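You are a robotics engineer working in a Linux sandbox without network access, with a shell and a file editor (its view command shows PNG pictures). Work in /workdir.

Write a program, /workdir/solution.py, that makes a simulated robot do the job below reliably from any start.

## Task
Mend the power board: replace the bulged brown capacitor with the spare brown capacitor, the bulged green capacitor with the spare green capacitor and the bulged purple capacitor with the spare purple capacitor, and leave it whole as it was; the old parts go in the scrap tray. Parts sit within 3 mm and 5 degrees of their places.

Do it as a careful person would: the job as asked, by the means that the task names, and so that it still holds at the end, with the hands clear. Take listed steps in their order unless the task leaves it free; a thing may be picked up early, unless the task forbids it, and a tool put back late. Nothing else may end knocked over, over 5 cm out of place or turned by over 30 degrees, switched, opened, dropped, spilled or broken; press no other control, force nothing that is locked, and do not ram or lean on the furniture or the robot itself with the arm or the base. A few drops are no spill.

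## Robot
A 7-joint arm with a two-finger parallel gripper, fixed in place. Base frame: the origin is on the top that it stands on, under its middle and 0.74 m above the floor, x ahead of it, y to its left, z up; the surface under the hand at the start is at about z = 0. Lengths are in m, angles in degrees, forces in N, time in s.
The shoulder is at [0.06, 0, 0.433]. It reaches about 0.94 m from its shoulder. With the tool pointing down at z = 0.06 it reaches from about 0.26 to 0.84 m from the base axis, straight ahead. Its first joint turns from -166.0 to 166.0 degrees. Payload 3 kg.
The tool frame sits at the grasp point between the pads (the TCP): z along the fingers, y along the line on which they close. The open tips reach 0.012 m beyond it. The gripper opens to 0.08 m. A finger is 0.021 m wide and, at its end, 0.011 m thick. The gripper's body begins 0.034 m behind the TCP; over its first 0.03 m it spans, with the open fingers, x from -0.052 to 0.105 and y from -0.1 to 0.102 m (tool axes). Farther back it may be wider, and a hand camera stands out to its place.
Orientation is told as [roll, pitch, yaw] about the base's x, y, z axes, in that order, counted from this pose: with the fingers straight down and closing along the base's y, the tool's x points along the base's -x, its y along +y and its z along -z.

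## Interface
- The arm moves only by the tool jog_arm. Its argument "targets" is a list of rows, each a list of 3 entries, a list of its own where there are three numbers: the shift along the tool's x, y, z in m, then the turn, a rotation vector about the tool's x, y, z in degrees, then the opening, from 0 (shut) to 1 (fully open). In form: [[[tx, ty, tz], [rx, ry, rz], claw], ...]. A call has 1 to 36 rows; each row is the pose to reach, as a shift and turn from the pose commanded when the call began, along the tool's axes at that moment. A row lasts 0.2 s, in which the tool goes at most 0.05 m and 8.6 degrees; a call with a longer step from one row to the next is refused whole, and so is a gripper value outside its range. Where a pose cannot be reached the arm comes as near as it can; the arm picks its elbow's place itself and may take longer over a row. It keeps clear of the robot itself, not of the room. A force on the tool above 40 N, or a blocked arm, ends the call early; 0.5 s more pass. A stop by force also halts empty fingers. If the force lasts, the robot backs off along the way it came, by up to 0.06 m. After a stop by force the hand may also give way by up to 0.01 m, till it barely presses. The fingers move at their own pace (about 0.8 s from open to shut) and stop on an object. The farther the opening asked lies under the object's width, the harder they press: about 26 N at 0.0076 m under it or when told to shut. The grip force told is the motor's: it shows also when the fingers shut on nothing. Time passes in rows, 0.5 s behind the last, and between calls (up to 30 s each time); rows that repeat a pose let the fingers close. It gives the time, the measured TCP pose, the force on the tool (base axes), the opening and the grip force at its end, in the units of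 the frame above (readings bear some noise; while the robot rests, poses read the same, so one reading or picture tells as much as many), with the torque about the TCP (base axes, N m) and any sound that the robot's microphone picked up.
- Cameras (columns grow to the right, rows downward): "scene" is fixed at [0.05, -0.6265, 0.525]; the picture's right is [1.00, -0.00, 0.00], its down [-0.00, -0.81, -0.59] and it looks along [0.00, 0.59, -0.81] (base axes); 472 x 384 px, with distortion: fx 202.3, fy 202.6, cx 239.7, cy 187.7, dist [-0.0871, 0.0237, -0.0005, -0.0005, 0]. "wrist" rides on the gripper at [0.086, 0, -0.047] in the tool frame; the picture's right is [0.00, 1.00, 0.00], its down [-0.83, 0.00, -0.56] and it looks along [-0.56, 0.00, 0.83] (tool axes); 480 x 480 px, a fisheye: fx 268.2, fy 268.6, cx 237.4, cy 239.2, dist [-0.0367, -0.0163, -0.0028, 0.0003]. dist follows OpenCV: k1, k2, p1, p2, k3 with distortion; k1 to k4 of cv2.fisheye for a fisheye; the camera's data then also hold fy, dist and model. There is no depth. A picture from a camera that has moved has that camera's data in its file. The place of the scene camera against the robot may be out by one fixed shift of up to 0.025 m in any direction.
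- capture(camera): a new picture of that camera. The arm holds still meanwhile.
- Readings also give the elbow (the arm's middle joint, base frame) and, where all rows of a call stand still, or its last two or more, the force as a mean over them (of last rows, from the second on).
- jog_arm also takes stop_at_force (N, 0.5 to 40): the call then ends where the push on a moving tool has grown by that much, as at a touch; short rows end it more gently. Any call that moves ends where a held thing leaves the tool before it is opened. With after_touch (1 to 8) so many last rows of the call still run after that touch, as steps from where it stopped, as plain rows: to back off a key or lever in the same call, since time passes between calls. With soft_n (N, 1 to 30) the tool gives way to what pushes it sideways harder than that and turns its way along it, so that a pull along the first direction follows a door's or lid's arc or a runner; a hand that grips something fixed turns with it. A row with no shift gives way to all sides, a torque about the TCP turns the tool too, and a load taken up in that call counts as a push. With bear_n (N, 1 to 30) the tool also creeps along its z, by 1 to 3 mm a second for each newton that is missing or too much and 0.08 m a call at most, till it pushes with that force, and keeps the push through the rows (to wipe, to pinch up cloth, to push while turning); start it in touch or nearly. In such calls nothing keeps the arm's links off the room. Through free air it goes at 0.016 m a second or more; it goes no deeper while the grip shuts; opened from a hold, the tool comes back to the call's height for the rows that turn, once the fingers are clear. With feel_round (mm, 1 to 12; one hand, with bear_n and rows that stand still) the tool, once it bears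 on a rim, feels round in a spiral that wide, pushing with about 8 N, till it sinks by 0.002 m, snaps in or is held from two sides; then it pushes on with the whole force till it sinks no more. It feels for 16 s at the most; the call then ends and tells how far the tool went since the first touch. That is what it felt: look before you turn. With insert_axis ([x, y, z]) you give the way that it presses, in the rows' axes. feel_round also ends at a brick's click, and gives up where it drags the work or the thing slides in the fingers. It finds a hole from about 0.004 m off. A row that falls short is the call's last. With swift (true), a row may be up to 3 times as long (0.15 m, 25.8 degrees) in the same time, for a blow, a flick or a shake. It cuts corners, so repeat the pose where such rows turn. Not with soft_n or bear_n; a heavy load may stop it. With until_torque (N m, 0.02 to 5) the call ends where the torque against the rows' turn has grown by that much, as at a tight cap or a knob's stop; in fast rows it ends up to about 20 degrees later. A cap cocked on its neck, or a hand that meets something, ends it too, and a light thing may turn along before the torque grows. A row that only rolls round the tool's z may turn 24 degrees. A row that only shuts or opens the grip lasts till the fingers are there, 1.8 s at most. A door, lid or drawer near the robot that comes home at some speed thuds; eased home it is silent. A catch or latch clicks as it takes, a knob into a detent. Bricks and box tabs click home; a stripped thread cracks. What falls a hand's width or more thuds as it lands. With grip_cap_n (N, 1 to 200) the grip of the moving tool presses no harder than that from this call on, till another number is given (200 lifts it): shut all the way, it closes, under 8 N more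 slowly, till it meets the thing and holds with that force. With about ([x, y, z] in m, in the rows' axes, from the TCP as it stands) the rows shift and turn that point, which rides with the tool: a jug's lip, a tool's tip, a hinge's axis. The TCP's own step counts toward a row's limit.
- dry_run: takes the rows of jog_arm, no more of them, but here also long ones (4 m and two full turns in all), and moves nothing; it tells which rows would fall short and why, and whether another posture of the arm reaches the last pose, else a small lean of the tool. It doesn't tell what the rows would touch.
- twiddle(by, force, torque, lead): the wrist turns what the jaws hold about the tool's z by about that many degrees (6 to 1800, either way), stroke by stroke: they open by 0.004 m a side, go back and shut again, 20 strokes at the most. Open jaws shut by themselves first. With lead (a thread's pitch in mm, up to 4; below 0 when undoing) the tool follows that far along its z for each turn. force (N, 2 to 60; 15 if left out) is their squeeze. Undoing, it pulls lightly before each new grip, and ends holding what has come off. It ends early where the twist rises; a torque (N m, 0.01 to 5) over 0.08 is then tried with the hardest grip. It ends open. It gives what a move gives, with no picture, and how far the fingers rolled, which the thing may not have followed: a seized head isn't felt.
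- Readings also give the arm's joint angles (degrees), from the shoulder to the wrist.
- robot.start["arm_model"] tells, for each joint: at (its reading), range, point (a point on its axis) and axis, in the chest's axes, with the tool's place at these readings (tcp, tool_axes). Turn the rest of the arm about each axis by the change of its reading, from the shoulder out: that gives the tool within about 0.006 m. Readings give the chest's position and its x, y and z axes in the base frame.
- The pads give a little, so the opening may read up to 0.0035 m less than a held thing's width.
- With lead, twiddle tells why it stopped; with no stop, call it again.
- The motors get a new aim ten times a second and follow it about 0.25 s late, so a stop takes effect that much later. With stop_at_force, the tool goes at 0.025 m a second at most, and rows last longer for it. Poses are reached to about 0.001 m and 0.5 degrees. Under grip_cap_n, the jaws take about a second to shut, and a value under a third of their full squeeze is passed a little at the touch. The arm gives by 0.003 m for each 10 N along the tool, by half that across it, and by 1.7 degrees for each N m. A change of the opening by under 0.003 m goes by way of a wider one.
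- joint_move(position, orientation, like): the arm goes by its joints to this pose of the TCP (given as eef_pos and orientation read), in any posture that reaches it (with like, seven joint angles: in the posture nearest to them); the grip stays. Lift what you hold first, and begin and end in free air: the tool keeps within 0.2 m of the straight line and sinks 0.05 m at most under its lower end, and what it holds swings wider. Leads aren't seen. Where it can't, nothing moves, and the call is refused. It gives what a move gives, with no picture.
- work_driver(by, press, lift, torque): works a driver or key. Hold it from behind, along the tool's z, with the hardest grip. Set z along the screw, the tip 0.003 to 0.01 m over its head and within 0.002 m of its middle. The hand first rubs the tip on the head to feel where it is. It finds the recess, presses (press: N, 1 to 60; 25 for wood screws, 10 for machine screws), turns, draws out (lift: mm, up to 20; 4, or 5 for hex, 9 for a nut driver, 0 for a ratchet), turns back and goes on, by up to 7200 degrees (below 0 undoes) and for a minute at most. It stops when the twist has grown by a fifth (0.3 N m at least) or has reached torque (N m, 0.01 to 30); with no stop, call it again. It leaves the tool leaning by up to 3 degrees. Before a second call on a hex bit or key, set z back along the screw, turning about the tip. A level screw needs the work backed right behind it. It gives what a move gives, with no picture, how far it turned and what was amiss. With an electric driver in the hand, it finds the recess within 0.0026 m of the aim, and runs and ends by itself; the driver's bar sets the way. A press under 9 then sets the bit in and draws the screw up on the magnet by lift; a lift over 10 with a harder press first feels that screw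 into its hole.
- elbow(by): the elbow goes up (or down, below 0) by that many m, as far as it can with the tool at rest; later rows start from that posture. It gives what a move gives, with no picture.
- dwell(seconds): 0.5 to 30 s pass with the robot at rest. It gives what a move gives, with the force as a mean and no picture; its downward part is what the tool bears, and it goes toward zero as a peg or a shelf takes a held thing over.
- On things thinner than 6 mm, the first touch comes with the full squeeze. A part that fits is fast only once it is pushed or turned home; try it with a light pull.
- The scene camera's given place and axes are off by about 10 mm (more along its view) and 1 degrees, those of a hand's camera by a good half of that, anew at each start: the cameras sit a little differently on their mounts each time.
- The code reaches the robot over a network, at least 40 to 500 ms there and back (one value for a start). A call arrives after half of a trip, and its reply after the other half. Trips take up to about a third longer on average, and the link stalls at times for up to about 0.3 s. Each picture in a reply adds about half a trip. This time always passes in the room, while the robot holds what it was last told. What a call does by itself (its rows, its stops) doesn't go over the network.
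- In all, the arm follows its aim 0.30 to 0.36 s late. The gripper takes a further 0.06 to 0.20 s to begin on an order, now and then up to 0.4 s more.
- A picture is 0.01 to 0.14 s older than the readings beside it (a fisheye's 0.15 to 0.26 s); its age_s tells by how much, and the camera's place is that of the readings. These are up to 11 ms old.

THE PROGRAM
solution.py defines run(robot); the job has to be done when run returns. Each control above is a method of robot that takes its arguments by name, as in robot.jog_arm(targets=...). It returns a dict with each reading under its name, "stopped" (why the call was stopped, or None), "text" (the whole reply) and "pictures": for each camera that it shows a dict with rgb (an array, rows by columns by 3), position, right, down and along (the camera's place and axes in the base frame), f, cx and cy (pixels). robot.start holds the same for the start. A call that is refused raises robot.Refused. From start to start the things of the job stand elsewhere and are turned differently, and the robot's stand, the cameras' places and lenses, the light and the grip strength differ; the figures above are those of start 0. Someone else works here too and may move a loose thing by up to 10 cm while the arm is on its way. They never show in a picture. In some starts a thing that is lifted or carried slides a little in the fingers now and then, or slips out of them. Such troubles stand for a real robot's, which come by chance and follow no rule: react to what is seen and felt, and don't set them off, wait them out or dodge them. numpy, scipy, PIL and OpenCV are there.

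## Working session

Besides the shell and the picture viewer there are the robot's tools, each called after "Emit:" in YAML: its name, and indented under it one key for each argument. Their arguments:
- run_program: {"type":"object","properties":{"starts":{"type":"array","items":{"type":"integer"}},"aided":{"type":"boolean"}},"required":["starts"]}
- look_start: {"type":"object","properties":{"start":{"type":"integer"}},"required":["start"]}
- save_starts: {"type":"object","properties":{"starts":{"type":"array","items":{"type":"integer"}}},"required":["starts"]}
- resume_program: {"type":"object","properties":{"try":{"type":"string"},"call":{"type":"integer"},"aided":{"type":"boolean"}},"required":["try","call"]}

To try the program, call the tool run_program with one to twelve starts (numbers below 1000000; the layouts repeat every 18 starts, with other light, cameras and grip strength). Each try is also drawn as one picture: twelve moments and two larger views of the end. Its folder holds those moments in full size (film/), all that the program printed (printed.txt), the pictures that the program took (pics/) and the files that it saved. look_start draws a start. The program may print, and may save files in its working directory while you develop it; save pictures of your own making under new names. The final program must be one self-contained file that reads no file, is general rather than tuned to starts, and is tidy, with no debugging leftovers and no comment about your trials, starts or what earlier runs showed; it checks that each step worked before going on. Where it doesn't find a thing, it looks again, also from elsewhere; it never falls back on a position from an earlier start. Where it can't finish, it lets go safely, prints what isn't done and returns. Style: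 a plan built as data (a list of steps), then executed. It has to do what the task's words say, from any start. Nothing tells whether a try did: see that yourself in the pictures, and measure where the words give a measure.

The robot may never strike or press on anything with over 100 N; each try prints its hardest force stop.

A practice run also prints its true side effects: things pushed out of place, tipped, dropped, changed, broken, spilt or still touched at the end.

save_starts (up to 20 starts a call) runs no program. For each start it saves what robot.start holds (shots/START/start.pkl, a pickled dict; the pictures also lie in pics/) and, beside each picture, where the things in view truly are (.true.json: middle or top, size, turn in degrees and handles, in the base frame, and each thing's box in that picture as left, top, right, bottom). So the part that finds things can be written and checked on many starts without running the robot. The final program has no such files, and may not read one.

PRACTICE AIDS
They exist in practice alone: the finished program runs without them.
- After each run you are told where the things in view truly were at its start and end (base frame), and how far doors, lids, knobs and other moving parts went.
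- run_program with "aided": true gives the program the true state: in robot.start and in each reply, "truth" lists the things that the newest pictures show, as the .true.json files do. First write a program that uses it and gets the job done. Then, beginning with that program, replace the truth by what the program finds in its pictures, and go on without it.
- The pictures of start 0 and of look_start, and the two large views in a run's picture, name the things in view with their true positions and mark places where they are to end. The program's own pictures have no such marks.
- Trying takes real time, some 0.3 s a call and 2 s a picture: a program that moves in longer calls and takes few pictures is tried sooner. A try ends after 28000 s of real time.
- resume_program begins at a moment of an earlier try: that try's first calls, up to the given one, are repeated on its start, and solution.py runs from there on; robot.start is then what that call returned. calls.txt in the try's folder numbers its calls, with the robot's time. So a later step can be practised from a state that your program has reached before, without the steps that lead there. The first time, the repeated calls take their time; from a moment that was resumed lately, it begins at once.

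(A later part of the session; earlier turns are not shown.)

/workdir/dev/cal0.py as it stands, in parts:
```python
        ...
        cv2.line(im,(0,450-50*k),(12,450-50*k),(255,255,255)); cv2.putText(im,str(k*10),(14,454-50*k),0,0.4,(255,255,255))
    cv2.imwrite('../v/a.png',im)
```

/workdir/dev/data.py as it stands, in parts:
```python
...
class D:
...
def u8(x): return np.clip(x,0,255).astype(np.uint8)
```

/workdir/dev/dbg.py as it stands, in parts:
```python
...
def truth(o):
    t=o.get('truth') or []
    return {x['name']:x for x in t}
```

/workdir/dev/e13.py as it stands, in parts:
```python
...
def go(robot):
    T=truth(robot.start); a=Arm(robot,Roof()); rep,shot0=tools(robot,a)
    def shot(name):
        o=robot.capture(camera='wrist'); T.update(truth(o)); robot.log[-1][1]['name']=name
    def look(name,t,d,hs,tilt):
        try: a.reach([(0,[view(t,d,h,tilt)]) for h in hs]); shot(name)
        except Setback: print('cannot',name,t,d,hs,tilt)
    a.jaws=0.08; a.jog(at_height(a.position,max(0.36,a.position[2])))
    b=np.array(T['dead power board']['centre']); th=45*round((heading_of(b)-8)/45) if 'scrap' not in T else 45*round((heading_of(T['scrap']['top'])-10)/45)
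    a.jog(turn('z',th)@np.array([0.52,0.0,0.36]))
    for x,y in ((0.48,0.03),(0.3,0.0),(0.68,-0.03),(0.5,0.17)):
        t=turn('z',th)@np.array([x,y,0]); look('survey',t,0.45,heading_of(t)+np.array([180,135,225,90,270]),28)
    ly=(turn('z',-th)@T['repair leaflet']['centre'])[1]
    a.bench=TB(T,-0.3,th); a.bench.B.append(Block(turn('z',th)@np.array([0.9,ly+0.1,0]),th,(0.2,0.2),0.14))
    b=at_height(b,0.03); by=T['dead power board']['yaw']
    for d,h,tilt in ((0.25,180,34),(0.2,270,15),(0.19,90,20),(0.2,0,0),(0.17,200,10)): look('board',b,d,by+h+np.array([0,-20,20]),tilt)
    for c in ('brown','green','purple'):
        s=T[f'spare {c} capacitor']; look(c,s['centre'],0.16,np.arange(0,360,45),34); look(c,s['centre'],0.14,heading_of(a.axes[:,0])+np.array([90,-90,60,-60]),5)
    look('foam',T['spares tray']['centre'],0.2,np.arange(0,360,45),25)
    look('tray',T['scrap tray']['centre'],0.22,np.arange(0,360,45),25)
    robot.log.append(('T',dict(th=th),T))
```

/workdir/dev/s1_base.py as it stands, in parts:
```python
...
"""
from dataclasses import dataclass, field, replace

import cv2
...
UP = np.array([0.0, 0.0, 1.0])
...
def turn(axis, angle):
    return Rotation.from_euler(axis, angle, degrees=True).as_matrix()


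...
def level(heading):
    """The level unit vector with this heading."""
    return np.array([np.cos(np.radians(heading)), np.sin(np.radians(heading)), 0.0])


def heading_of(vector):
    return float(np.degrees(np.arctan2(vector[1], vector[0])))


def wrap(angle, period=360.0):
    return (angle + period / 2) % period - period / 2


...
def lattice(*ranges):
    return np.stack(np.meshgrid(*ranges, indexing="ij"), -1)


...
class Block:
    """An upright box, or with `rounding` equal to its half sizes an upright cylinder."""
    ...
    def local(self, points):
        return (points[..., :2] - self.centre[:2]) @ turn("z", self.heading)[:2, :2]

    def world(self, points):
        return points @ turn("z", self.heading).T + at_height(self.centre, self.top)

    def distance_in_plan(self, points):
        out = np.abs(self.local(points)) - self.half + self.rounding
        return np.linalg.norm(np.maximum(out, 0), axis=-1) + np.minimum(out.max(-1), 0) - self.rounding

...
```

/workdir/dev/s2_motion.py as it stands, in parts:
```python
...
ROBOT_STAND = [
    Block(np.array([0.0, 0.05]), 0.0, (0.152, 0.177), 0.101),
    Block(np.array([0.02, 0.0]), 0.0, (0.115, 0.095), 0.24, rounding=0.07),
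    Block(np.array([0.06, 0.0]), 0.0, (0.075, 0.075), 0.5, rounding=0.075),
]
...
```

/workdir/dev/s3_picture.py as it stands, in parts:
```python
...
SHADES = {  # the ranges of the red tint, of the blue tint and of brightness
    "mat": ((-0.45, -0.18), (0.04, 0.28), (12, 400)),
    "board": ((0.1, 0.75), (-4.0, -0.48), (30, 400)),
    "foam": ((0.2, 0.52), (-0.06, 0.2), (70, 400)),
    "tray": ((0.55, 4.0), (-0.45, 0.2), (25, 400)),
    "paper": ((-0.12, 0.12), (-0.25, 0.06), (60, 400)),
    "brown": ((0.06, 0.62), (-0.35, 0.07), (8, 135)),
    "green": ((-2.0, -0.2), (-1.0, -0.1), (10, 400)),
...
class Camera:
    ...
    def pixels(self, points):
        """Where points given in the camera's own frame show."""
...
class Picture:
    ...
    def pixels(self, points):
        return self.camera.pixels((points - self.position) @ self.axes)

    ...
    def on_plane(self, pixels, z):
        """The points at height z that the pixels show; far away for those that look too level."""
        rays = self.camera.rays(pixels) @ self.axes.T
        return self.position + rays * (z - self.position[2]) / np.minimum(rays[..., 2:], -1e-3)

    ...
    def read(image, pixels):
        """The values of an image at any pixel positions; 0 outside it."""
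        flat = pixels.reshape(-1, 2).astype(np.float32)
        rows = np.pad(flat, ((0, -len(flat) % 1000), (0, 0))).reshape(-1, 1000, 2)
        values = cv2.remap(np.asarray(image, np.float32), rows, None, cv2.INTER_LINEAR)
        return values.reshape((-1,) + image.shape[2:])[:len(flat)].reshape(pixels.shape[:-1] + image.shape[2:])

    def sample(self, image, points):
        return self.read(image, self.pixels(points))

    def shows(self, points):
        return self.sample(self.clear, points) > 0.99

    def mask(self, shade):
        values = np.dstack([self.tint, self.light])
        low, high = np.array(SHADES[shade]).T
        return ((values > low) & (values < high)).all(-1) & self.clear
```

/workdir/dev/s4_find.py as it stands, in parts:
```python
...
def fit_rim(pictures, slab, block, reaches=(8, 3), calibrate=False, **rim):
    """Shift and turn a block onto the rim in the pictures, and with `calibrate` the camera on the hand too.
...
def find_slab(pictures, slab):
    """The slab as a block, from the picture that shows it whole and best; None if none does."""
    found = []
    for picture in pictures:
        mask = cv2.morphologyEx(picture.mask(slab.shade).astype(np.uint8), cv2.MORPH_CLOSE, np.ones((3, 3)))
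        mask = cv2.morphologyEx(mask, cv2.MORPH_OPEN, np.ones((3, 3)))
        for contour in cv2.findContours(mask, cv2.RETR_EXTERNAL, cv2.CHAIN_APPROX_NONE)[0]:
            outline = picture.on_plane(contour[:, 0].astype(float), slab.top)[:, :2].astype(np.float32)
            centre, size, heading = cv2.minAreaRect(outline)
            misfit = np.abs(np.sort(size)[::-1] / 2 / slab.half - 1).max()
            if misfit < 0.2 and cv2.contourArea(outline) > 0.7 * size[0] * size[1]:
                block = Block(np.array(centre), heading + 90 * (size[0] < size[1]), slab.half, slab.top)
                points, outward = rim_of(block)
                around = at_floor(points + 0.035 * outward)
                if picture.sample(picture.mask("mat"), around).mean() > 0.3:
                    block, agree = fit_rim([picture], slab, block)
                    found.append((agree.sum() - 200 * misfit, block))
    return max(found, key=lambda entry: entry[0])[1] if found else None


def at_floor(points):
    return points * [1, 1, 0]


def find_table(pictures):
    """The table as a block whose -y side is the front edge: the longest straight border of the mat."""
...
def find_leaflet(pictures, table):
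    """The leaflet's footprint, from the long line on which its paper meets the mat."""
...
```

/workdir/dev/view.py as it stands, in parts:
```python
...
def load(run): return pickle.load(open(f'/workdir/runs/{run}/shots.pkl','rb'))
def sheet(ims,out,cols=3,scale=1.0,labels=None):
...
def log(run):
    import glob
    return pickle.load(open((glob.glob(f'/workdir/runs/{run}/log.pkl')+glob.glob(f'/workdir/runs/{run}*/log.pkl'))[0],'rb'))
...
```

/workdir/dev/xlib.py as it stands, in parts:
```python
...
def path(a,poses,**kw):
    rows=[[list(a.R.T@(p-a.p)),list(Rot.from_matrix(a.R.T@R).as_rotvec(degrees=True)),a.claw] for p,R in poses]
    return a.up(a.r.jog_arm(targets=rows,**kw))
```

```bash
cd /workdir/dev; cat > s5_caps.py <<'E'
# --------------------------------------------------------------------------- finding capacitors

@dataclass(frozen=True)
class Kind:
    """A type of capacitor, and the two sockets that the board has for it (board frame)."""
    colour: str
    radius: float
    length: float
    pitch: float
    sockets: tuple


BROWN = Kind("brown", 0.009, 0.032, 0.0075, ((-0.030, -0.036), (-0.036, 0.009)))
GREEN = Kind("green", 0.008, 0.025, 0.0075, ((0.046, 0.002), (0.080, 0.002)))
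PURPLE = Kind("purple", 0.0065, 0.021, 0.005, ((0.080, -0.036), (0.045, -0.036)))
KINDS = (BROWN, GREEN, PURPLE)
LEG = 0.006
BULGE = 0.0035


def unit(vectors):
    return vectors / (np.linalg.norm(vectors, axis=-1, keepdims=True) + 1e-12)


@dataclass
class Can:
    """A loose capacitor: the middle of its body and the direction from its legs to its top."""
    kind: Kind
    centre: np.ndarray
    axis: np.ndarray

    @property
    def top(self):
        return self.centre + self.axis * self.kind.length / 2

    @property
    def standing(self):
        return abs(self.axis[2]) > 0.85

    def block(self):
        radius, half = self.kind.radius, self.kind.length / 2
        if self.standing:
            return Block(self.centre, 0.0, (radius, radius), self.centre[2] + half, rounding=radius)
        return Block(self.centre - self.axis * LEG / 2, heading_of(self.axis), (half + LEG / 2, radius),
                     self.centre[2] + radius + abs(self.axis[2]) * half)

    def cover(self, picture, image):
        """The sum of an image over the body's outline, and the outline's area, in pixels."""
        across = unit(np.cross(self.axis, self.centre - picture.position))
        sight = unit(self.centre - picture.position)
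        deep = np.cross(across, self.axis) * -np.sign(self.axis @ sight + 1e-9)
        angles = np.linspace(0, np.pi, 13)[:, None, None]
        ends = self.axis * self.kind.length / 2 + np.sin(angles) * deep * self.kind.radius
        mesh = picture.pixels(self.centre + np.cos(angles) * across * self.kind.radius
                              + ends * np.linspace(-1, 1, 31)[:, None])
        one, other = mesh[1:, 1:] - mesh[:-1, :-1], mesh[1:, :-1] - mesh[:-1, 1:]
        areas = np.abs(one[..., 0] * other[..., 1] - one[..., 1] * other[..., 0]) / 2
        return (picture.read(image, (mesh[1:, 1:] + mesh[:-1, :-1]) / 2) * areas).sum(), areas.sum()


def sleeve_evidence(picture, kind):
    """For each pixel: 1 on a sleeve of this kind, a little on stripe or metal, -1 on what lies around."""
    around = np.any([picture.mask(shade) for shade in ("mat", "foam", "board", "tray")], axis=0)
    grey = (np.abs(picture.tint) < 0.13).all(-1) & picture.clear
    evidence = np.select([picture.mask(kind.colour) & ~picture.mask("foam"), around, grey], [1.0, -1.0, 0.3])
    return cv2.GaussianBlur(evidence.astype(np.float32), (0, 0), 1.0)


def sleeve_blobs(picture, kind, height=0.0):
    """Where patches of a sleeve's colour and about its size show, taken to lie on a surface of this height."""
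    mask = cv2.morphologyEx((picture.mask(kind.colour) & ~picture.mask("foam")).astype(np.uint8),
                            cv2.MORPH_OPEN, np.ones((2, 2)))
    _, _, stats, middles = cv2.connectedComponentsWithStats(mask)
    points = picture.on_plane(middles[1:], height + kind.radius)
    scale = picture.camera.focal[0] / np.linalg.norm(points - picture.position, axis=1)
    sizes = stats[1:, cv2.CC_STAT_AREA] / (2 * kind.radius * kind.length * scale ** 2)
    return [(point, size) for point, size in zip(points, sizes) if 0.08 < size < 2.2]


def fit_can(pictures, guesses, free_height=True):
    """The body that covers its colour in the pictures best, and how well it does (1 at the most)."""
    evidence = [sleeve_evidence(picture, guesses[0].kind) for picture in pictures]

    def score(can):
        return sum(can.cover(picture, image)[0] for picture, image in zip(pictures, evidence))

    def polished(can):
        side = unit(np.cross(can.axis, [0.01, 0.02, 1.0]))

        def moved(change):
            change = np.append(change, [0, 0])
            axis = unit(can.axis + 0.1 * (change[2] * side + change[4] * np.cross(side, can.axis)))
            return Can(can.kind, can.centre + change[[0, 1, 3]] / 1000, axis)

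        size = 5 if free_height else 3
        result = minimize(lambda change: 2 * (change[3:] ** 2).sum() - score(moved(change)), np.zeros(size),
                          method="Nelder-Mead",
                          options=dict(initial_simplex=3 * np.eye(size + 1, size), xatol=0.1, fatol=0.5))
        return result.fun, moved(result.x)

    can = min((polished(guess) for guess in sorted(guesses, key=score)[-3:]), key=lambda result: result[0])[1]
    return can, score(can) / sum(can.cover(picture, image)[1] for picture, image in zip(pictures, evidence))


def ways_to_rest(kind, picture, point, heights):
    """Bodies lying or standing on surfaces of these heights that would show where the point does."""
    pixel = picture.pixels(point)
    ways = [(kind.radius, level(heading)) for heading in range(0, 180, 20)] + [(kind.length / 2, UP)]
    return [Can(kind, picture.on_plane(pixel, height + rise), axis) for height in heights for rise, axis in ways]


def leg_evidence(pictures, can):
    """How clearly a pair of thin, bright legs shows beyond the end that the axis points away from."""
    side = unit(np.cross(can.axis, [0.01, 0.02, 1.0]))
    rolls = np.radians(np.arange(0, 180, 15))[:, None]
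    pairs = (np.cos(rolls) * side + np.sin(rolls) * np.cross(can.axis, side)) * can.kind.pitch / 2
    reach = can.kind.length / 2 + np.linspace(0.0025, LEG - 0.0005, 4)[:, None]
    points = can.centre - can.axis * reach + np.stack([pairs, -pairs], 1)[:, :, None]
    total = 0.0
    for picture in pictures:
        red = np.log(picture.rgb[..., 0] + 15)
        ridges = cv2.dilate(cv2.morphologyEx(red, cv2.MORPH_TOPHAT, np.ones((7, 7))), np.ones((3, 3)))
        total += np.sqrt(picture.sample(ridges, points).mean(2).prod(1))
    return total.max()


def right_way_round(pictures, can):
    """The same body with its axis towards its top."""
    if can.standing:
        return replace(can, axis=can.axis * np.sign(can.axis[2]))
    return max(can, replace(can, axis=-can.axis), key=lambda way: leg_evidence(pictures, way))


E
cat >> data.py <<'E'
def calibrated(n):
    import pickle
    f=f'/workdir/v/cal{n}.pkl'; d=D(n); S=d.P['survey'][:3]
    if os.path.exists(f): d.cam.offset,d.cam.axes,B=pickle.load(open(f,'rb')); B={k:Block(**v) for k,v in B.items()}
    else:
        b=fit_rim(d.P['board']+S[:2],BOARD,find_slab(S,BOARD),(16,8,3,3),True)[0]; t=fit_rim(S,MAT,find_table(S),(8,3),sides=((1,-1),),count=120)[0]
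        B=dict(board=b,table=t,foam=find_slab(S,FOAM),tray=find_slab(S,TRAY),leaflet=find_leaflet(S,t))
        pickle.dump((d.cam.offset,d.cam.axes,{k:v.__dict__ for k,v in B.items()}),open(f,'wb'))
    d.B=B; return d
E
cat > t.py <<'E'
from data import *
import time
for n in range(18):
    d=calibrated(n); out=[]; t0=time.time()
    for k in KINDS:
        P=d.P[k.colour]; t=P[0].truth.get(f'spare {k.colour} capacitor'); c=np.array(t['centre'])
        pt,size=min(sleeve_blobs(P[0],k),key=lambda b:np.linalg.norm(b[0]-c))
        can,q=fit_can(P,ways_to_rest(k,P[0],pt,(0,0.013))); can=right_way_round(P,can)
        ax=UP if t['tilt']<45 else level(t['yaw']+90); e=(can.centre-ax*0.003-c)*1000
        out.append(f"{k.colour[0]} s{size:.2f} q{q:.2f} al{e@ax:5.1f} sd{e@np.cross(UP,ax):5.1f} z{e[2]:5.1f} h{wrap(heading_of(can.axis)-t['yaw']-90):5.0f} t{np.degrees(np.arcsin(can.axis[2])):3.0f} L{leg_evidence(P,can):.2f}/{leg_evidence(P,replace(can,axis=-can.axis)):.2f}")
    print(n,' | '.join(out),round(time.time()-t0,1))
E
python t.py
```

```text
0 b s0.90 q0.88 al -0.7 sd -0.4 z  0.2 h    0 t -3 L1.41/0.12 | g s0.72 q0.63 al -0.5 sd -0.5 z  0.3 h   -1 t -3 L1.13/0.20 | p s0.94 q0.81 al -0.3 sd -0.2 z  0.2 h    1 t -7 L1.15/0.09 1.6
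1 b s0.88 q0.87 al -0.4 sd  0.3 z  0.7 h    1 t -3 L2.06/0.12 | g s0.98 q0.83 al  1.2 sd -0.2 z -0.1 h    2 t  9 L1.39/0.13 | p s0.89 q0.81 al -0.8 sd  0.3 z  0.7 h    1 t -7 L2.28/0.10 2.2
2 b s0.94 q0.82 al -0.4 sd  0.1 z  1.1 h   -1 t -5 L1.85/0.20 | g s0.09 q0.31 al -1.4 sd  0.0 z -1.4 h   65 t 85 L0.44/0.27 | p s0.83 q0.79 al  0.2 sd -0.1 z  1.2 h    1 t -2 L1.99/0.12 1.7
3 b s0.92 q0.73 al  0.1 sd  0.7 z  1.3 h    1 t 15 L1.01/0.20 | g s0.90 q0.84 al  0.9 sd -0.4 z  0.6 h    2 t -7 L1.32/0.04 | p s0.94 q0.75 al -0.5 sd  0.4 z  0.9 h    0 t 13 L1.03/0.17 1.5
4 b s0.85 q0.77 al -0.0 sd -0.2 z  0.3 h   -2 t -4 L1.78/0.13 | g s0.88 q0.79 al  0.5 sd -0.2 z  0.6 h   -1 t  5 L2.13/0.05 | p s0.95 q0.86 al -0.2 sd -0.1 z  0.2 h    1 t -6 L1.31/0.05 1.3
5 b s0.85 q0.78 al -0.7 sd  0.1 z  0.6 h   -1 t -5 L1.93/0.17 | g s0.94 q0.85 al -0.5 sd  0.1 z  0.3 h    0 t -1 L2.23/0.10 | p s0.84 q0.78 al  0.3 sd -0.3 z  0.5 h   -1 t -5 L2.09/0.15 1.4
6 b s0.43 q0.54 al -5.0 sd  0.3 z -0.2 h  180 t -9 L1.09/0.20 | g s0.96 q0.86 al -0.4 sd -0.5 z  0.3 h    2 t -5 L1.13/0.05 | p s0.89 q-0.09 al  0.2 sd -0.9 z  1.8 h   47 t 63 L0.06/0.56 2.2
7 b s0.87 q0.84 al  0.2 sd -0.4 z -0.9 h    2 t  5 L1.97/0.10 | g s0.90 q0.83 al  0.4 sd -0.6 z -1.2 h   -2 t -7 L2.38/0.10 | p s0.77 q0.60 al -0.8 sd  0.0 z -0.1 h   -2 t -9 L1.58/0.14 2.1
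8 b s0.90 q0.82 al  0.4 sd  0.1 z -0.3 h    2 t  6 L1.54/0.12 | g s0.89 q0.83 al -0.9 sd  0.2 z  0.3 h    0 t -6 L2.44/0.12 | p s0.90 q0.74 al -0.6 sd -0.5 z  0.0 h    2 t -7 L0.97/0.06 2.4
9 b s0.91 q0.83 al -0.1 sd -0.3 z -0.4 h    1 t  5 L1.87/0.14 | g s0.58 q0.20 al-13.5 sd  0.0 z-13.5 h  -55 t 73 L0.05/1.06 | p s0.87 q0.82 al -0.1 sd -0.3 z  0.5 h    1 t -4 L2.03/0.15 2.2
10 b s0.89 q0.86 al -0.6 sd -0.3 z  0.6 h   -0 t -8 L1.75/0.16 | g s0.89 q0.87 al  0.6 sd -0.5 z  1.0 h   -2 t  3 L1.46/0.05 | p s0.74 q0.78 al -0.6 sd -0.1 z -0.7 h   -1 t  4 L1.43/0.04 2.0
11 b s0.94 q0.84 al -0.3 sd  0.1 z -1.1 h   -0 t -5 L0.90/0.14 | g s0.97 q0.83 al -0.7 sd -0.0 z -0.6 h    2 t-10 L1.05/0.10 | p s0.96 q0.83 al -0.7 sd -0.5 z  1.1 h    1 t -9 L1.90/0.15 1.4
12 b s0.91 q0.86 al -0.8 sd  0.1 z -0.0 h    2 t -8 L0.76/0.15 | g s0.22 q0.39 al -0.8 sd  0.0 z -0.8 h  143 t 83 L0.29/0.33 | p s0.94 q0.80 al -0.1 sd  0.5 z  1.1 h   -2 t -3 L2.20/0.05 1.3
13 b s0.88 q0.85 al -0.6 sd  0.1 z -0.0 h    2 t -7 L1.06/0.09 | g s0.99 q0.88 al -0.5 sd -0.6 z -0.3 h    1 t -4 L1.73/0.11 | p s0.97 q0.87 al -5.2 sd -0.2 z -0.2 h  179 t -7 L1.42/0.10 1.8
14 b s0.92 q0.88 al  0.3 sd  0.1 z  0.2 h   -1 t -4 L1.64/0.20 | g s0.98 q0.74 al  0.2 sd -0.4 z  1.3 h   -1 t 11 L1.15/0.27 | p s0.94 q0.73 al -0.8 sd  0.1 z  0.6 h   -2 t -4 L1.14/0.10 2.2
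15 b s0.87 q0.79 al -0.7 sd -0.2 z -0.1 h   -1 t -5 L1.44/0.11 | g s0.95 q0.88 al -5.9 sd  0.2 z -0.5 h -178 t  5 L1.64/0.06 | p s0.87 q0.84 al -6.0 sd  0.2 z  0.4 h  179 t -5 L2.24/0.08 2.1
16 b s0.91 q0.79 al -0.7 sd -0.2 z  2.6 h    0 t 23 L0.79/0.26 | g s0.97 q0.87 al  0.1 sd -0.1 z  0.3 h    0 t -4 L1.80/0.07 | p s0.92 q0.85 al -5.8 sd  0.6 z  0.6 h  180 t -5 L1.74/0.06 2.1
17 b s0.85 q0.84 al -0.6 sd -0.1 z  0.6 h   -0 t -8 L1.90/0.12 | g s0.97 q0.88 al -0.3 sd  0.4 z -0.3 h    2 t -5 L1.90/0.07 | p s0.93 q0.84 al -0.2 sd -0.2 z  1.1 h    2 t -4 L1.43/0.06 1.6
```

```bash
cd /workdir/dev; python - <<'E'
s=open('s5_caps.py').read()
a=s.index('    def cover(self, picture, image):'); b=s.index('def sleeve_blobs')
s=s[:a]+'''    def outline(self, camera):
        """A mesh of points that fills the body's outline as seen from a camera's place."""
        sight = self.centre - camera
        across = unit(np.cross(self.axis, sight))
        deep = np.cross(self.axis, across) * np.sign(self.axis @ sight + 1e-9)
        angles = np.linspace(0, np.pi, 13)[:, None, None]
        ends = self.axis * self.kind.length / 2 + np.sin(angles) * deep * self.kind.radius
        return self.centre + np.cos(angles) * across * self.kind.radius + ends * np.linspace(-1, 1, 31)[:, None]

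    def lid(self):
        """A mesh of points that fills the metal top."""
        across = side_of(self.axis)
        angles = np.linspace(0, np.pi, 9)[:, None, None]
        deep = np.sin(angles) * np.cross(self.axis, across) * np.linspace(-1, 1, 9)[:, None]
        return self.top + (np.cos(angles) * across + deep) * self.kind.radius * LID


def mesh_sum(picture, image, mesh):
    """The sum of an image over the pixels that a mesh of points covers."""
    pixels = picture.pixels(mesh)
    one, other = pixels[1:, 1:] - pixels[:-1, :-1], pixels[1:, :-1] - pixels[:-1, 1:]
    areas = np.abs(one[..., 0] * other[..., 1] - one[..., 1] * other[..., 0]) / 2
    return (picture.read(image, (pixels[1:, 1:] + pixels[:-1, :-1]) / 2) * areas).sum()


def evidence_for(picture, kind):
    """How well each pixel suits a body of this kind (-1 to 1), and how much better it suits its metal top."""
    around = np.any([picture.mask(shade) for shade in ("mat", "foam", "board", "tray")], axis=0)
    sleeve, grey = picture.mask(kind.colour) & ~picture.mask("foam"), picture.mask("metal")
    images = np.select([sleeve, around, grey], [1.0, -1.0, 0.3]), 0.7 * grey - 1.0 * sleeve
    return [cv2.GaussianBlur(image.astype(np.float32), (0, 0), 1.0) for image in images]


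'''+s[b:]
a=s.index('def fit_can'); b=s.index('def ways_to_rest')
s=s[:a]+'''def fit_can(pictures, guesses):
    """The body that covers its colours in the pictures best, and how well it does (1 at the most)."""
    evidence = [evidence_for(picture, guesses[0].kind) for picture in pictures]

    def score(can):
        return sum(mesh_sum(picture, body, can.outline(picture.position))
                   + (mesh_sum(picture, lid, can.lid()) if can.standing else 0.0)
                   for picture, (body, lid) in zip(pictures, evidence))

    def polished(can):
        def moved(change):
            shift = np.append(change[:2], change[3] * (len(pictures) > 1)) / 1000
            return Can(can.kind, can.centre + shift, turn("z", 5 * change[2]) @ can.axis)

        result = minimize(lambda change: change[3] ** 2 - score(moved(change)), np.zeros(4), method="Nelder-Mead",
                          options=dict(initial_simplex=3 * np.eye(5, 4), xatol=0.1, fatol=0.5))
        return moved(result.x)

    ranked = sorted(guesses, key=score, reverse=True)
    lying, standing = ([can for can in ranked if can.standing == flag] for flag in (False, True))
    can = max(map(polished, lying[:2] + standing[:2]), key=score)
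    area = sum(mesh_sum(picture, np.ones(picture.clear.shape), can.outline(picture.position)) for picture in pictures)
    return can, score(can) / max(area, 1.0)


'''+s[b:]
s=s.replace('''    side = unit(np.cross(can.axis, [0.01, 0.02, 1.0]))
    rolls''','''    side = side_of(can.axis)
    rolls''')
s=s.replace('''@dataclass
class Can:''','''def side_of(axis):
    """A level direction at right angles to the axis."""
    return unit(np.cross(axis, [1e-6, 0.0, 1.0]))


@dataclass
class Can:''')
s=s.replace("BULGE = 0.0035\n","BULGE = 0.0035\nLID = 0.82\n")
s=s.replace('''    if can.standing:
        return replace(can, axis=can.axis * np.sign(can.axis[2]))
    return max(can, replace(can, axis=-can.axis), key=lambda way: leg_evidence(pictures, way))''','''    ways = [can] if can.standing else [can, replace(can, axis=-can.axis)]
    return max(ways, key=lambda way: leg_evidence(pictures, way))''')
open('s5_caps.py','w').write(s)
s=open('s3_picture.py').read()
s=s.replace('''    "brown": (''','''    "metal": ((-0.15, 0.13), (-0.13, 0.15), (30, 400)),
    "brown": (''')
open('s3_picture.py','w').write(s)
s=open('s4_find.py').read()
s=s.replace('''def at_floor(points):
    return points * [1, 1, 0]


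''','').replace('at_floor(points + 0.035 * outward)','(points + 0.035 * outward) * [1, 1, 0]')
open('s4_find.py','w').write(s)
E
cat > t.py <<'E'
from data import *
import time
ims=[]
for n in range(18):
    d=calibrated(n); out=[]; t0=time.time()
    for k in KINDS:
        P=d.P[k.colour]; t=P[0].truth.get(f'spare {k.colour} capacitor'); c=np.array(t['centre'])
        pt,size=min(sleeve_blobs(P[1],k),key=lambda b:np.linalg.norm(b[0]-c))
        can,q=fit_can(P,ways_to_rest(k,P[1],pt,(0,0.013))); can=right_way_round(P,can)
        ax=UP if t['tilt']<45 else level(t['yaw']+90); fl=ax@can.axis<0; ax=-ax if fl else ax; e=(can.centre-ax*0.003-c)*1000
        c1,q1=fit_can(P[1:],[replace(can,centre=can.centre+[0.004,0.003,0])])
        out.append(f"{k.colour[0]} q{q:.2f} {e[0]:4.1f} {e[1]:4.1f} {e[2]:4.1f} h{wrap(heading_of(can.axis)-heading_of(ax)):3.0f}{'U' if can.standing else 'F' if fl else ' '} one {np.linalg.norm(c1.centre-can.centre)*1000:.1f} q{q1:.2f}")
        if fl:
            im=u8(P[0].rgb); u=P[0].pixels(can.top).astype(int); cv2.circle(im,tuple(u),2,(255,255,0),-1); ims.append(cv2.getRectSubPix(im,(100,100),tuple(P[0].pixels(c))))
    print(n,' | '.join(out),round(time.time()-t0,1))
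sheet(ims,'../v/a.png',cols=6,scale=2)
E
python t.py
```

```text
0 b q0.89  0.4  0.3  0.1 h -0  one 0.0 q0.89 | g q0.64 -0.7 -0.2  0.6 h -1  one 0.1 q0.57 | p q0.82  0.2 -0.5  0.1 h  0  one 0.1 q0.78 2.2
1 b q0.88 -0.5 -0.2  1.0 h  0  one 0.1 q0.88 | g q0.85 -0.1  0.3  0.1 h -1  one 0.0 q0.81 | p q0.82 -0.8  0.4  0.4 h  0  one 0.2 q0.80 2.0
2 b q0.81  0.1  0.5  1.2 h -0  one 0.4 q0.75 | g q0.53 -0.6 -0.2 -0.6 h  0U one 0.2 q0.43 | p q0.79 -0.1 -0.2  1.3 h  1  one 0.2 q0.81 2.3
3 b q0.73 -0.5  0.0 -0.5 h -1  one 0.6 q0.63 | g q0.86 -0.6  0.1  0.8 h  0  one 0.4 q0.86 | p q0.75 -0.1 -0.8  0.2 h -1  one 0.2 q0.66 2.0
4 b q0.78 -0.2 -0.1  0.7 h -0  one 0.1 q0.75 | g q0.78 -0.3  0.3  1.4 h -1  one 1.4 q0.77 | p q0.88 -0.1  0.2  0.4 h  0  one 0.0 q0.88 2.1
5 b q0.79 -0.4 -0.7  0.7 h  0  one 0.0 q0.77 | g q0.86  0.3 -0.4  0.1 h  1  one 0.2 q0.84 | p q0.78  0.2 -0.3  0.5 h -0  one 0.2 q0.77 1.9
6 b q0.55  0.2  1.4 -0.1 h -0F one 0.1 q0.53 | g q0.85 -0.4  0.5  0.3 h  0  one 0.1 q0.83 | p q-0.09 56.3 -41.7 -5.0 h-47  one 0.1 q0.87 2.2
7 b q0.82 -0.6 -0.3 -0.0 h  1  one 0.8 q0.83 | g q0.86  0.5 -1.2 -2.4 h -0  one 0.3 q0.83 | p q0.60 -0.4 -0.7  0.4 h -0  one 0.5 q0.49 2.6
8 b q0.81 -0.4  0.0  0.3 h  1  one 0.3 q0.76 | g q0.85 -0.0  0.3 -0.7 h  0  one 0.1 q0.83 | p q0.75 -0.1  0.8  0.4 h -0  one 0.2 q0.70 2.9
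9 b q0.82 -0.0 -0.6 -0.2 h  0  one 0.3 q0.77 | g q0.66 -0.1  0.6 -0.4 h  0U one 0.2 q0.61 | p q0.83 -0.1 -0.2  0.3 h  0  one 0.3 q0.84 4.3
10 b q0.85 -0.6 -0.4  0.2 h  0  one 0.2 q0.82 | g q0.89 -0.1 -0.8  1.2 h -1  one 1.0 q0.92 | p q0.79 -0.4 -0.5 -0.5 h  0  one 0.1 q0.82 3.3
11 b q0.84  0.4  0.1 -0.6 h  0  one 0.1 q0.79 | g q0.82  0.3  0.8 -1.0 h -0  one 0.3 q0.77 | p q0.84 -0.3  0.5  0.3 h  0  one 0.1 q0.81 3.9
12 b q0.85  0.6  0.5  0.4 h -1  one 0.1 q0.83 | g q0.59 -0.7  1.6 -0.3 h  0U one 0.4 q0.51 | p q0.80 -0.5 -0.0  1.3 h -2  one 0.2 q0.75 3.4
13 b q0.84 -0.3  0.6  0.2 h -0  one 0.3 q0.83 | g q0.90 -0.4 -0.4 -0.6 h  0  one 0.0 q0.88 | p q0.88 -0.1 -0.4 -1.0 h -1F one 0.0 q0.87 3.1
14 b q0.87  0.1  0.1  0.2 h -0  one 0.1 q0.87 | g q0.73  0.4  0.4  0.5 h -1  one 0.3 q0.63 | p q0.73  0.4 -0.7  0.8 h -2  one 0.8 q0.65 2.6
15 b q0.80 -0.8  0.1  0.2 h  1  one 0.1 q0.74 | g q0.88 -0.6 -0.3 -0.1 h  1F one 0.2 q0.87 | p q0.85  0.1 -0.3  0.3 h  0F one 0.1 q0.86 3.0
16 b q0.78  0.5  0.1  0.3 h -0  one 0.2 q0.73 | g q0.89  0.0 -0.7 -0.0 h  0  one 0.2 q0.88 | p q0.86 -0.3 -0.6  0.5 h  0F one 0.1 q0.84 2.0
17 b q0.84 -0.5  0.0 -0.1 h -0  one 0.1 q0.85 | g q0.90  0.2 -0.4  0.1 h  1  one 0.1 q0.90 | p q0.84  0.3  0.1  1.1 h  0  one 0.1 q0.82 2.0
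```

View /workdir/v/a.png

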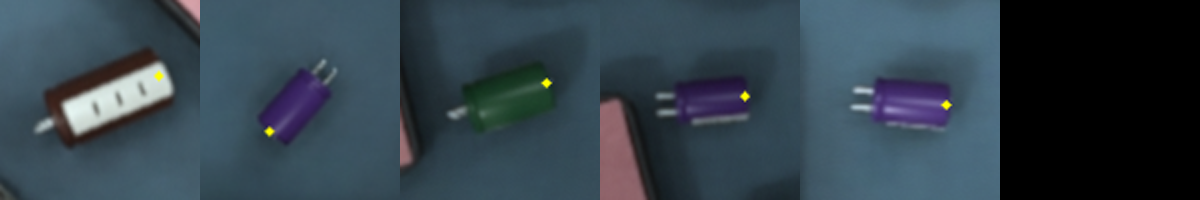

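```bash
cd /workdir/dev; cat > t.py <<'E'
from data import *
import time
ims=[]
for n in range(18):
    d=calibrated(n); out=[]; t0=time.time(); S=d.P['survey'][:3]; B=d.B
    for k in KINDS:
        c=np.array(d.T[f'spare {k.colour} capacitor']['centre']); C=[]
        for p in S:
            for pt,size in sleeve_blobs(p,k):
                if size>0.2 and B['table'].distance_in_plan(pt)<0.005 and B['leaflet'].local(pt)[1]<-0.095 and B['board'].distance_in_plan(pt)>0.01 and B['tray'].distance_in_plan(pt)>0 and np.linalg.norm(pt)<0.9 and all(np.linalg.norm(pt-q[0].centre)>0.02 for q in C):
                    C.append(fit_can([s for s in S if s.shows(pt)],ways_to_rest(k,p,pt,(0,0.013))))
        out.append(k.colour[0]+' '+' '.join(f"[{q:.2f} {np.linalg.norm(can.centre-c)*1000:.0f}{'U' if can.standing else ''}]" for can,q in sorted(C,key=lambda x:-x[1])))
    print(n,' | '.join(out),round(time.time()-t0,1))
    b=B['board']; b=replace(b,heading=b.heading+180*(abs(wrap(b.heading-d.T['dead power board']['yaw']))>90))
    g=lattice(np.arange(-12,12,0.4),np.arange(-12,12,0.4),[0])[:,:,0]/1000
    if n in (0,3,6,10,15):
      for p in d.P['board'][:1]+d.P['board'][2:3]:
        ims+=[u8(p.sample(p.rgb,b.world(g+[*s,k.length+0.003*(i==0)]))) for k in KINDS for i,s in enumerate(k.sockets)]
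sheet(ims,'../v/a.png',cols=12,scale=2)
E
python t.py
```

```text
0 b [0.67 2] [0.50 524U] [0.17 291] [0.08 263] | g [0.47 3] | p [0.47 2] 5.6
1 b [0.47 13] [-0.21 470U] [-0.67 160U] | g [0.50 3] | p [0.45 3] 4.1
2 b [0.61 3] [0.51 604U] [0.51 604U] [0.41 300U] [0.12 222U] | g  | p [0.72 566] [0.54 3] 6.2
3 b [0.67 3] [0.35 494U] | g [0.58 7] | p [0.53 2] 3.1
4 b [0.65 4] [0.46 401U] [0.32 397U] [0.22 383U] | g [0.37 4] | p [0.57 7] 4.7
5 b [0.66 3] [0.42 439U] [0.24 488] [-0.36 281U] | g [0.43 12] | p [0.47 3] 4.8
6 b [0.61 362U] [0.31 2] | g [0.55 3] | p [0.51 86] 2.8
7 b [0.62 4] [0.53 623U] [0.49 608U] [0.37 610] | g [0.51 5] | p [0.43 3] 4.8
8 b [0.70 826] [0.60 508U] [0.59 507U] [0.51 3] [0.36 439U] | g [0.45 3] | p [0.49 2] 5.4
9 b [0.63 2] [0.46 431U] [0.44 425] [0.42 406U] [0.41 433] | g  | p [0.50 3] 4.7
10 b [0.57 458U] [0.56 465U] [0.49 3] [0.07 443] | g [0.46 4] | p [0.70 684] [0.18 2] 5.2
11 b [0.58 2] [0.47 468] | g [0.60 2] | p [0.54 3] 2.9
12 b [0.67 2] [0.59 765U] [0.59 765U] | g [0.75 542U] [0.75 542U] [0.75 542U] | p [0.65 493U] [0.65 493U] [0.58 3] 7.5
13 b [0.64 3] [0.18 565U] | g [0.54 3] | p [0.50 2] 2.8
14 b [0.67 3] [0.51 395] [0.51 396] [0.34 494U] | g [0.60 3] | p [0.40 1] 5.4
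15 b [0.59 3] [0.51 663U] [0.47 659U] [0.47 659U] [0.46 679U] [0.31 837] | g [0.57 3] | p [0.52 3] 6.6
16 b [0.58 2] [0.30 504] | g [0.61 5] | p [0.54 3] 2.6
17 b [0.48 575U] [0.42 3] [0.17 362U] | g [0.58 3] | p [0.53 3] 5.1
```

View /workdir/v/a.png

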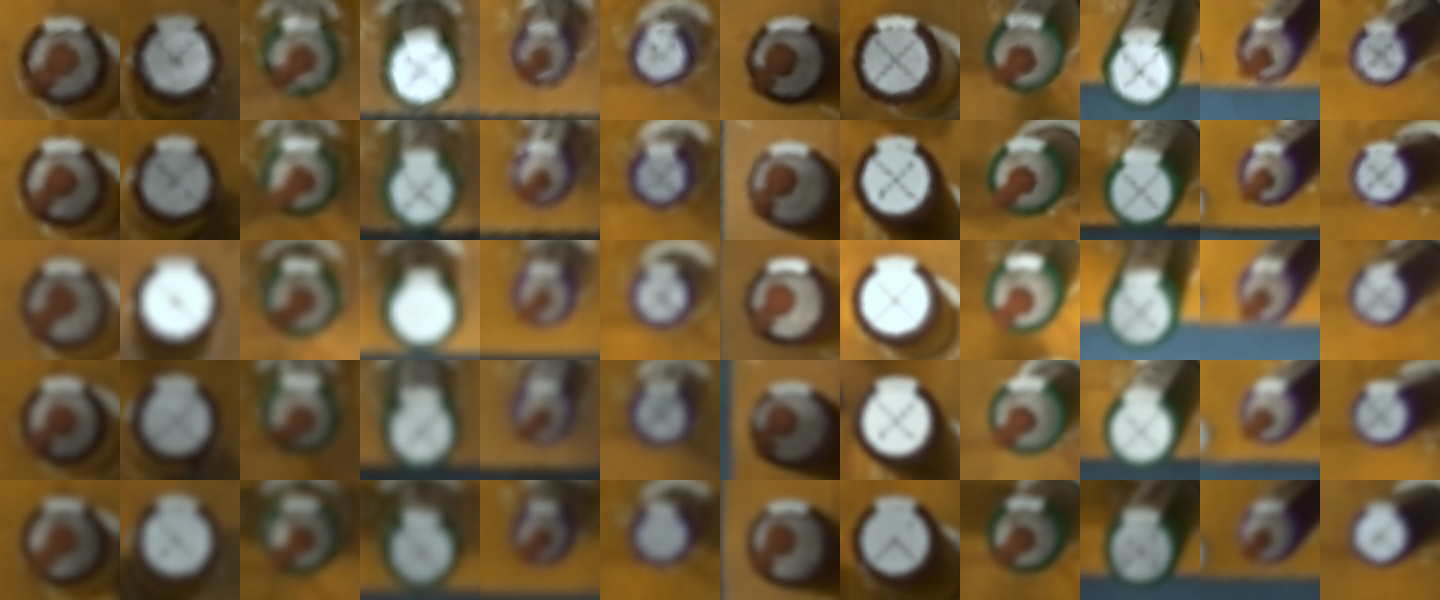

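```bash
cd /workdir/dev; python - <<'E'
s=open('s1_base.py').read()
s=s.replace("from dataclasses import dataclass, field, replace\n","from dataclasses import dataclass, replace\nfrom functools import lru_cache\n")
open('s1_base.py','w').write(s)
s=open('s3_picture.py').read()
s=s.replace('''    def mask(self, shade):
        values = np.dstack([self.tint, self.light])
        low, high = np.array(SHADES[shade]).T
        return ((values > low) & (values < high)).all(-1) & self.clear
''','''    @lru_cache(maxsize=100)
    def mask(self, *shades):
        """The pixels that have one of these shades."""
        values = np.dstack([self.tint, self.light])
        inside = [cv2.inRange(values, *np.array(SHADES[shade], float).T) > 0 for shade in shades]
        return np.any(inside, axis=0) & self.clear
''')
open('s3_picture.py','w').write(s)
s=open('s5_caps.py').read()
s=s.replace('''def evidence_for(picture, kind):''','''@lru_cache(maxsize=30)
def evidence_for(picture, kind):''')
s=s.replace('''    around = np.any([picture.mask(shade) for shade in ("mat", "foam", "board", "tray")], axis=0)
''','''    around = picture.mask("mat", "foam", "board", "tray")
''')
s=s.replace("(0.046, 0.002), (0.080, 0.002)","(0.046, 0.002), (0.082, 0.002)")
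a=s.index('def sleeve_blobs'); b=s.index('def fit_can')
s=s[:a]+'''def patches(picture, kind, height):
    """Where patches that could be a sleeve or a metal top show, taken to be on a surface of this height."""
    sleeve, found = picture.mask(kind.colour) & ~picture.mask("foam"), []
    for mask, area, rise in ((sleeve, 2 * kind.radius * kind.length, kind.radius),
                             (picture.mask("metal"), 2 * kind.radius ** 2, kind.length)):
        mask = cv2.morphologyEx(mask.astype(np.uint8), cv2.MORPH_OPEN, np.ones((3, 3)))
        _, _, stats, middles = cv2.connectedComponentsWithStats(mask)
        points = picture.on_plane(middles[1:], height + rise)
        scale = picture.camera.focal[0] / np.linalg.norm(points - picture.position, axis=1)
        sizes = stats[1:, cv2.CC_STAT_AREA] / (area * scale ** 2)
        found += list(points[(sizes > 0.15) & (sizes < 2.5)])
    return found


'''+s[b:]
s+='''def find_cans(pictures, kind, allowed, heights=(0.0, FOAM.top), among=("mat", "foam")):
    """The loose capacitors of a kind at places that are `allowed`, each with how well it shows, best first."""
    found = []
    ring = np.array([level(heading) for heading in range(0, 360, 15)]) * (kind.length / 2 + 0.012)
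    for picture in pictures:
        for point in patches(picture, kind, heights[0]):
            around = picture.on_plane(picture.pixels(point), heights[0]) + ring
            if (not allowed(point) or any(np.linalg.norm(point - can.centre) < 0.015 for can, _ in found)
                    or picture.sample(picture.mask(*among), around).mean() < 0.35):
                continue
            showing = [other for other in pictures if other.shows(point + 0.5 * ring).all()] or [picture]
            found.append(fit_can(showing, ways_to_rest(kind, picture, point, heights)))
    return sorted((entry for entry in found if entry[1] > 0.15), key=lambda entry: -entry[1])


'''
open('s5_caps.py','w').write(s)
E
cat > t.py <<'E'
from data import *
import time
ims=[]
for n in range(18):
    d=calibrated(n); out=[]; t0=time.time(); S=d.P['survey'][:3]; B=d.B
    ok=lambda pt: B['table'].distance_in_plan(pt)<0.005 and B['leaflet'].local(pt)[1]<-0.095 and B['board'].distance_in_plan(pt)>0.01 and B['tray'].distance_in_plan(pt)>0 and np.linalg.norm(pt)<0.9 and ROBOT_STAND[0].distance_in_plan(pt)>0
    for k in KINDS:
        c=np.array(S[0].truth.get(f'spare {k.colour} capacitor',d.T[f'spare {k.colour} capacitor'])['centre'])
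        C=find_cans(S,k,ok)
        out.append(k.colour[0]+' '+' '.join(f"[{q:.2f} {np.linalg.norm(can.centre-c)*1000:.0f}{'U' if can.standing else ''}]" for can,q in C))
    print(n,' | '.join(out),round(time.time()-t0,1))
E
python t.py
```

```text
0 b [0.99 627] [0.99 641] [0.67 2] [0.67 2] [0.62 194U] [0.62 165U] [0.54 101U] [0.49 532U] | g [0.64 266U] [0.64 231U] [0.56 220U] [0.50 507U] [0.47 3] [0.47 3] [0.47 3] [0.16 420U] | p [0.63 238U] [0.55 276U] [0.50 620U] [0.47 2] [0.16 381] 27.9
1 b [0.56 469U] [0.52 4] [0.52 4] [0.40 21U] | g [0.50 3] [0.30 397] [0.20 85U] | p [0.43 3] [0.30 437] [0.24 335U] [0.24 386U] [0.23 61U] 12.4
2 b [0.61 3] [0.61 3] [0.50 8] [0.32 517] | g [0.51 512U] [0.30 376] [0.27 12U] [0.27 12U] | p [0.54 3] [0.51 348U] [0.51 334U] [0.40 178U] 12.9
3 b [0.67 3] [0.67 3] [0.67 3] [0.20 346] | g [0.58 7] [0.30 398] | p [0.53 2] [0.34 515U] [0.18 173U] [0.18 173U] 13.8
4 b [0.65 4] [0.65 4] [0.65 4] [0.52 312U] [0.24 336] | g [0.49 4] [0.30 165] | p [0.57 7] [0.41 6] 12.1
5 b [0.66 3] [0.66 3] [0.66 3] [0.24 488] | g [0.55 3] [0.26 235U] | p [0.47 3] 10.6
6 b [0.31 2] | g [0.55 3] | p [0.51 3] 2.1
7 b [0.62 4] [0.43 304U] [0.33 464] [0.31 458] | g [0.51 5] [0.27 550U] [0.27 550U] | p [0.43 3] [0.32 540U] [0.32 540U] 7.4
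8 b [0.53 353U] [0.51 3] [0.51 3] [0.51 3] [0.51 3] [0.49 74U] [0.49 74U] [0.45 10] [0.37 432U] | g [0.54 377U] [0.51 37U] [0.51 37U] [0.45 3] [0.45 3] [0.32 484U] | p [0.54 261U] [0.49 2] [0.30 213] 22.5
9 b [0.63 2] [0.63 2] [0.63 2] [0.52 459U] [0.38 425U] [0.36 362] [0.24 424U] | g [0.49 381U] [0.42 349U] [0.29 3U] [0.29 3U] [0.29 323] [0.26 349U] | p [0.50 3] [0.47 482U] [0.46 315U] [0.36 134U] 18.2
10 b [0.49 3] [0.49 3] [0.49 3] [0.49 3] [0.30 64] [0.30 157] | g [0.46 4] [0.30 125] [0.18 169U] [0.18 169U] [0.18 169U] [0.17 121] | p [0.30 203] [0.22 262U] [0.22 262U] [0.18 2] [0.18 2] 25.3
11 b [0.58 2] [0.53 279U] [0.47 468] [0.39 264U] [0.24 270] | g [0.61 2] [0.44 473U] [0.40 378U] | p [0.54 3] [0.46 357U] [0.44 496U] 28.6
12 b [0.67 2] [0.67 2] [0.59 9] [0.30 383] [0.24 384] | g [0.25 4U] [0.21 419U] | p [0.58 3] [0.58 3] [0.34 58U] 19.2
13 b [0.64 3] [0.64 3] [0.55 10] [0.42 469] [0.38 473] [0.34 478] | g [0.55 399U] [0.54 3] [0.27 483U] | p [0.55 442U] [0.50 2] [0.31 538U] [0.20 397U] 25.5
14 b [0.67 3] [0.39 524U] [0.34 495U] [0.30 326] [0.26 410] [0.16 353U] | g [0.60 3] [0.30 361] [0.26 320U] [0.20 375U] | p [0.56 2] [0.31 499U] [0.30 242] [0.23 290U] 11.1
15 b [0.59 3] [0.59 3] [0.53 12] [0.53 12] [0.18 447] [0.18 448] | g [0.57 3] | p [0.52 3] [0.17 337U] [0.16 131U] [0.16 131U] 9.9
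16 b [0.58 3] [0.52 10] [0.40 593U] | g [0.62 5] | p [0.54 3] 12.8
17 b [0.42 3] [0.42 3] [0.42 3] [0.25 506] [0.23 495] [0.22 500] | g [0.58 3] [0.38 312U] [0.28 352U] [0.22 322] | p [0.53 3] [0.33 452U] [0.22 400] 18.7
```

```bash
cd /workdir/dev; cat > t.py <<'E'
from data import *
ims=[]
for n,k in ((2,GREEN),(9,GREEN),(12,GREEN),(10,PURPLE),(6,BROWN),(17,BROWN)):
    d=calibrated(n); c=np.array(d.T[f'spare {k.colour} capacitor']['centre'])
    for p in d.P['survey']:
        u=tuple(p.pixels(c)); m=np.dstack([p.mask(k.colour),p.mask('metal'),p.mask('mat','foam')])*255
        ims+=[cv2.resize(cv2.getRectSubPix(u8(x),(40,40),u),None,fx=5,fy=5,interpolation=0) for x in (p.rgb*1.4,m)]
    while len(ims)%8: ims.append(ims[-1]*0)
sheet(ims,'../v/a.png',cols=8)
E
python t.py
```

```text
(no output)
```

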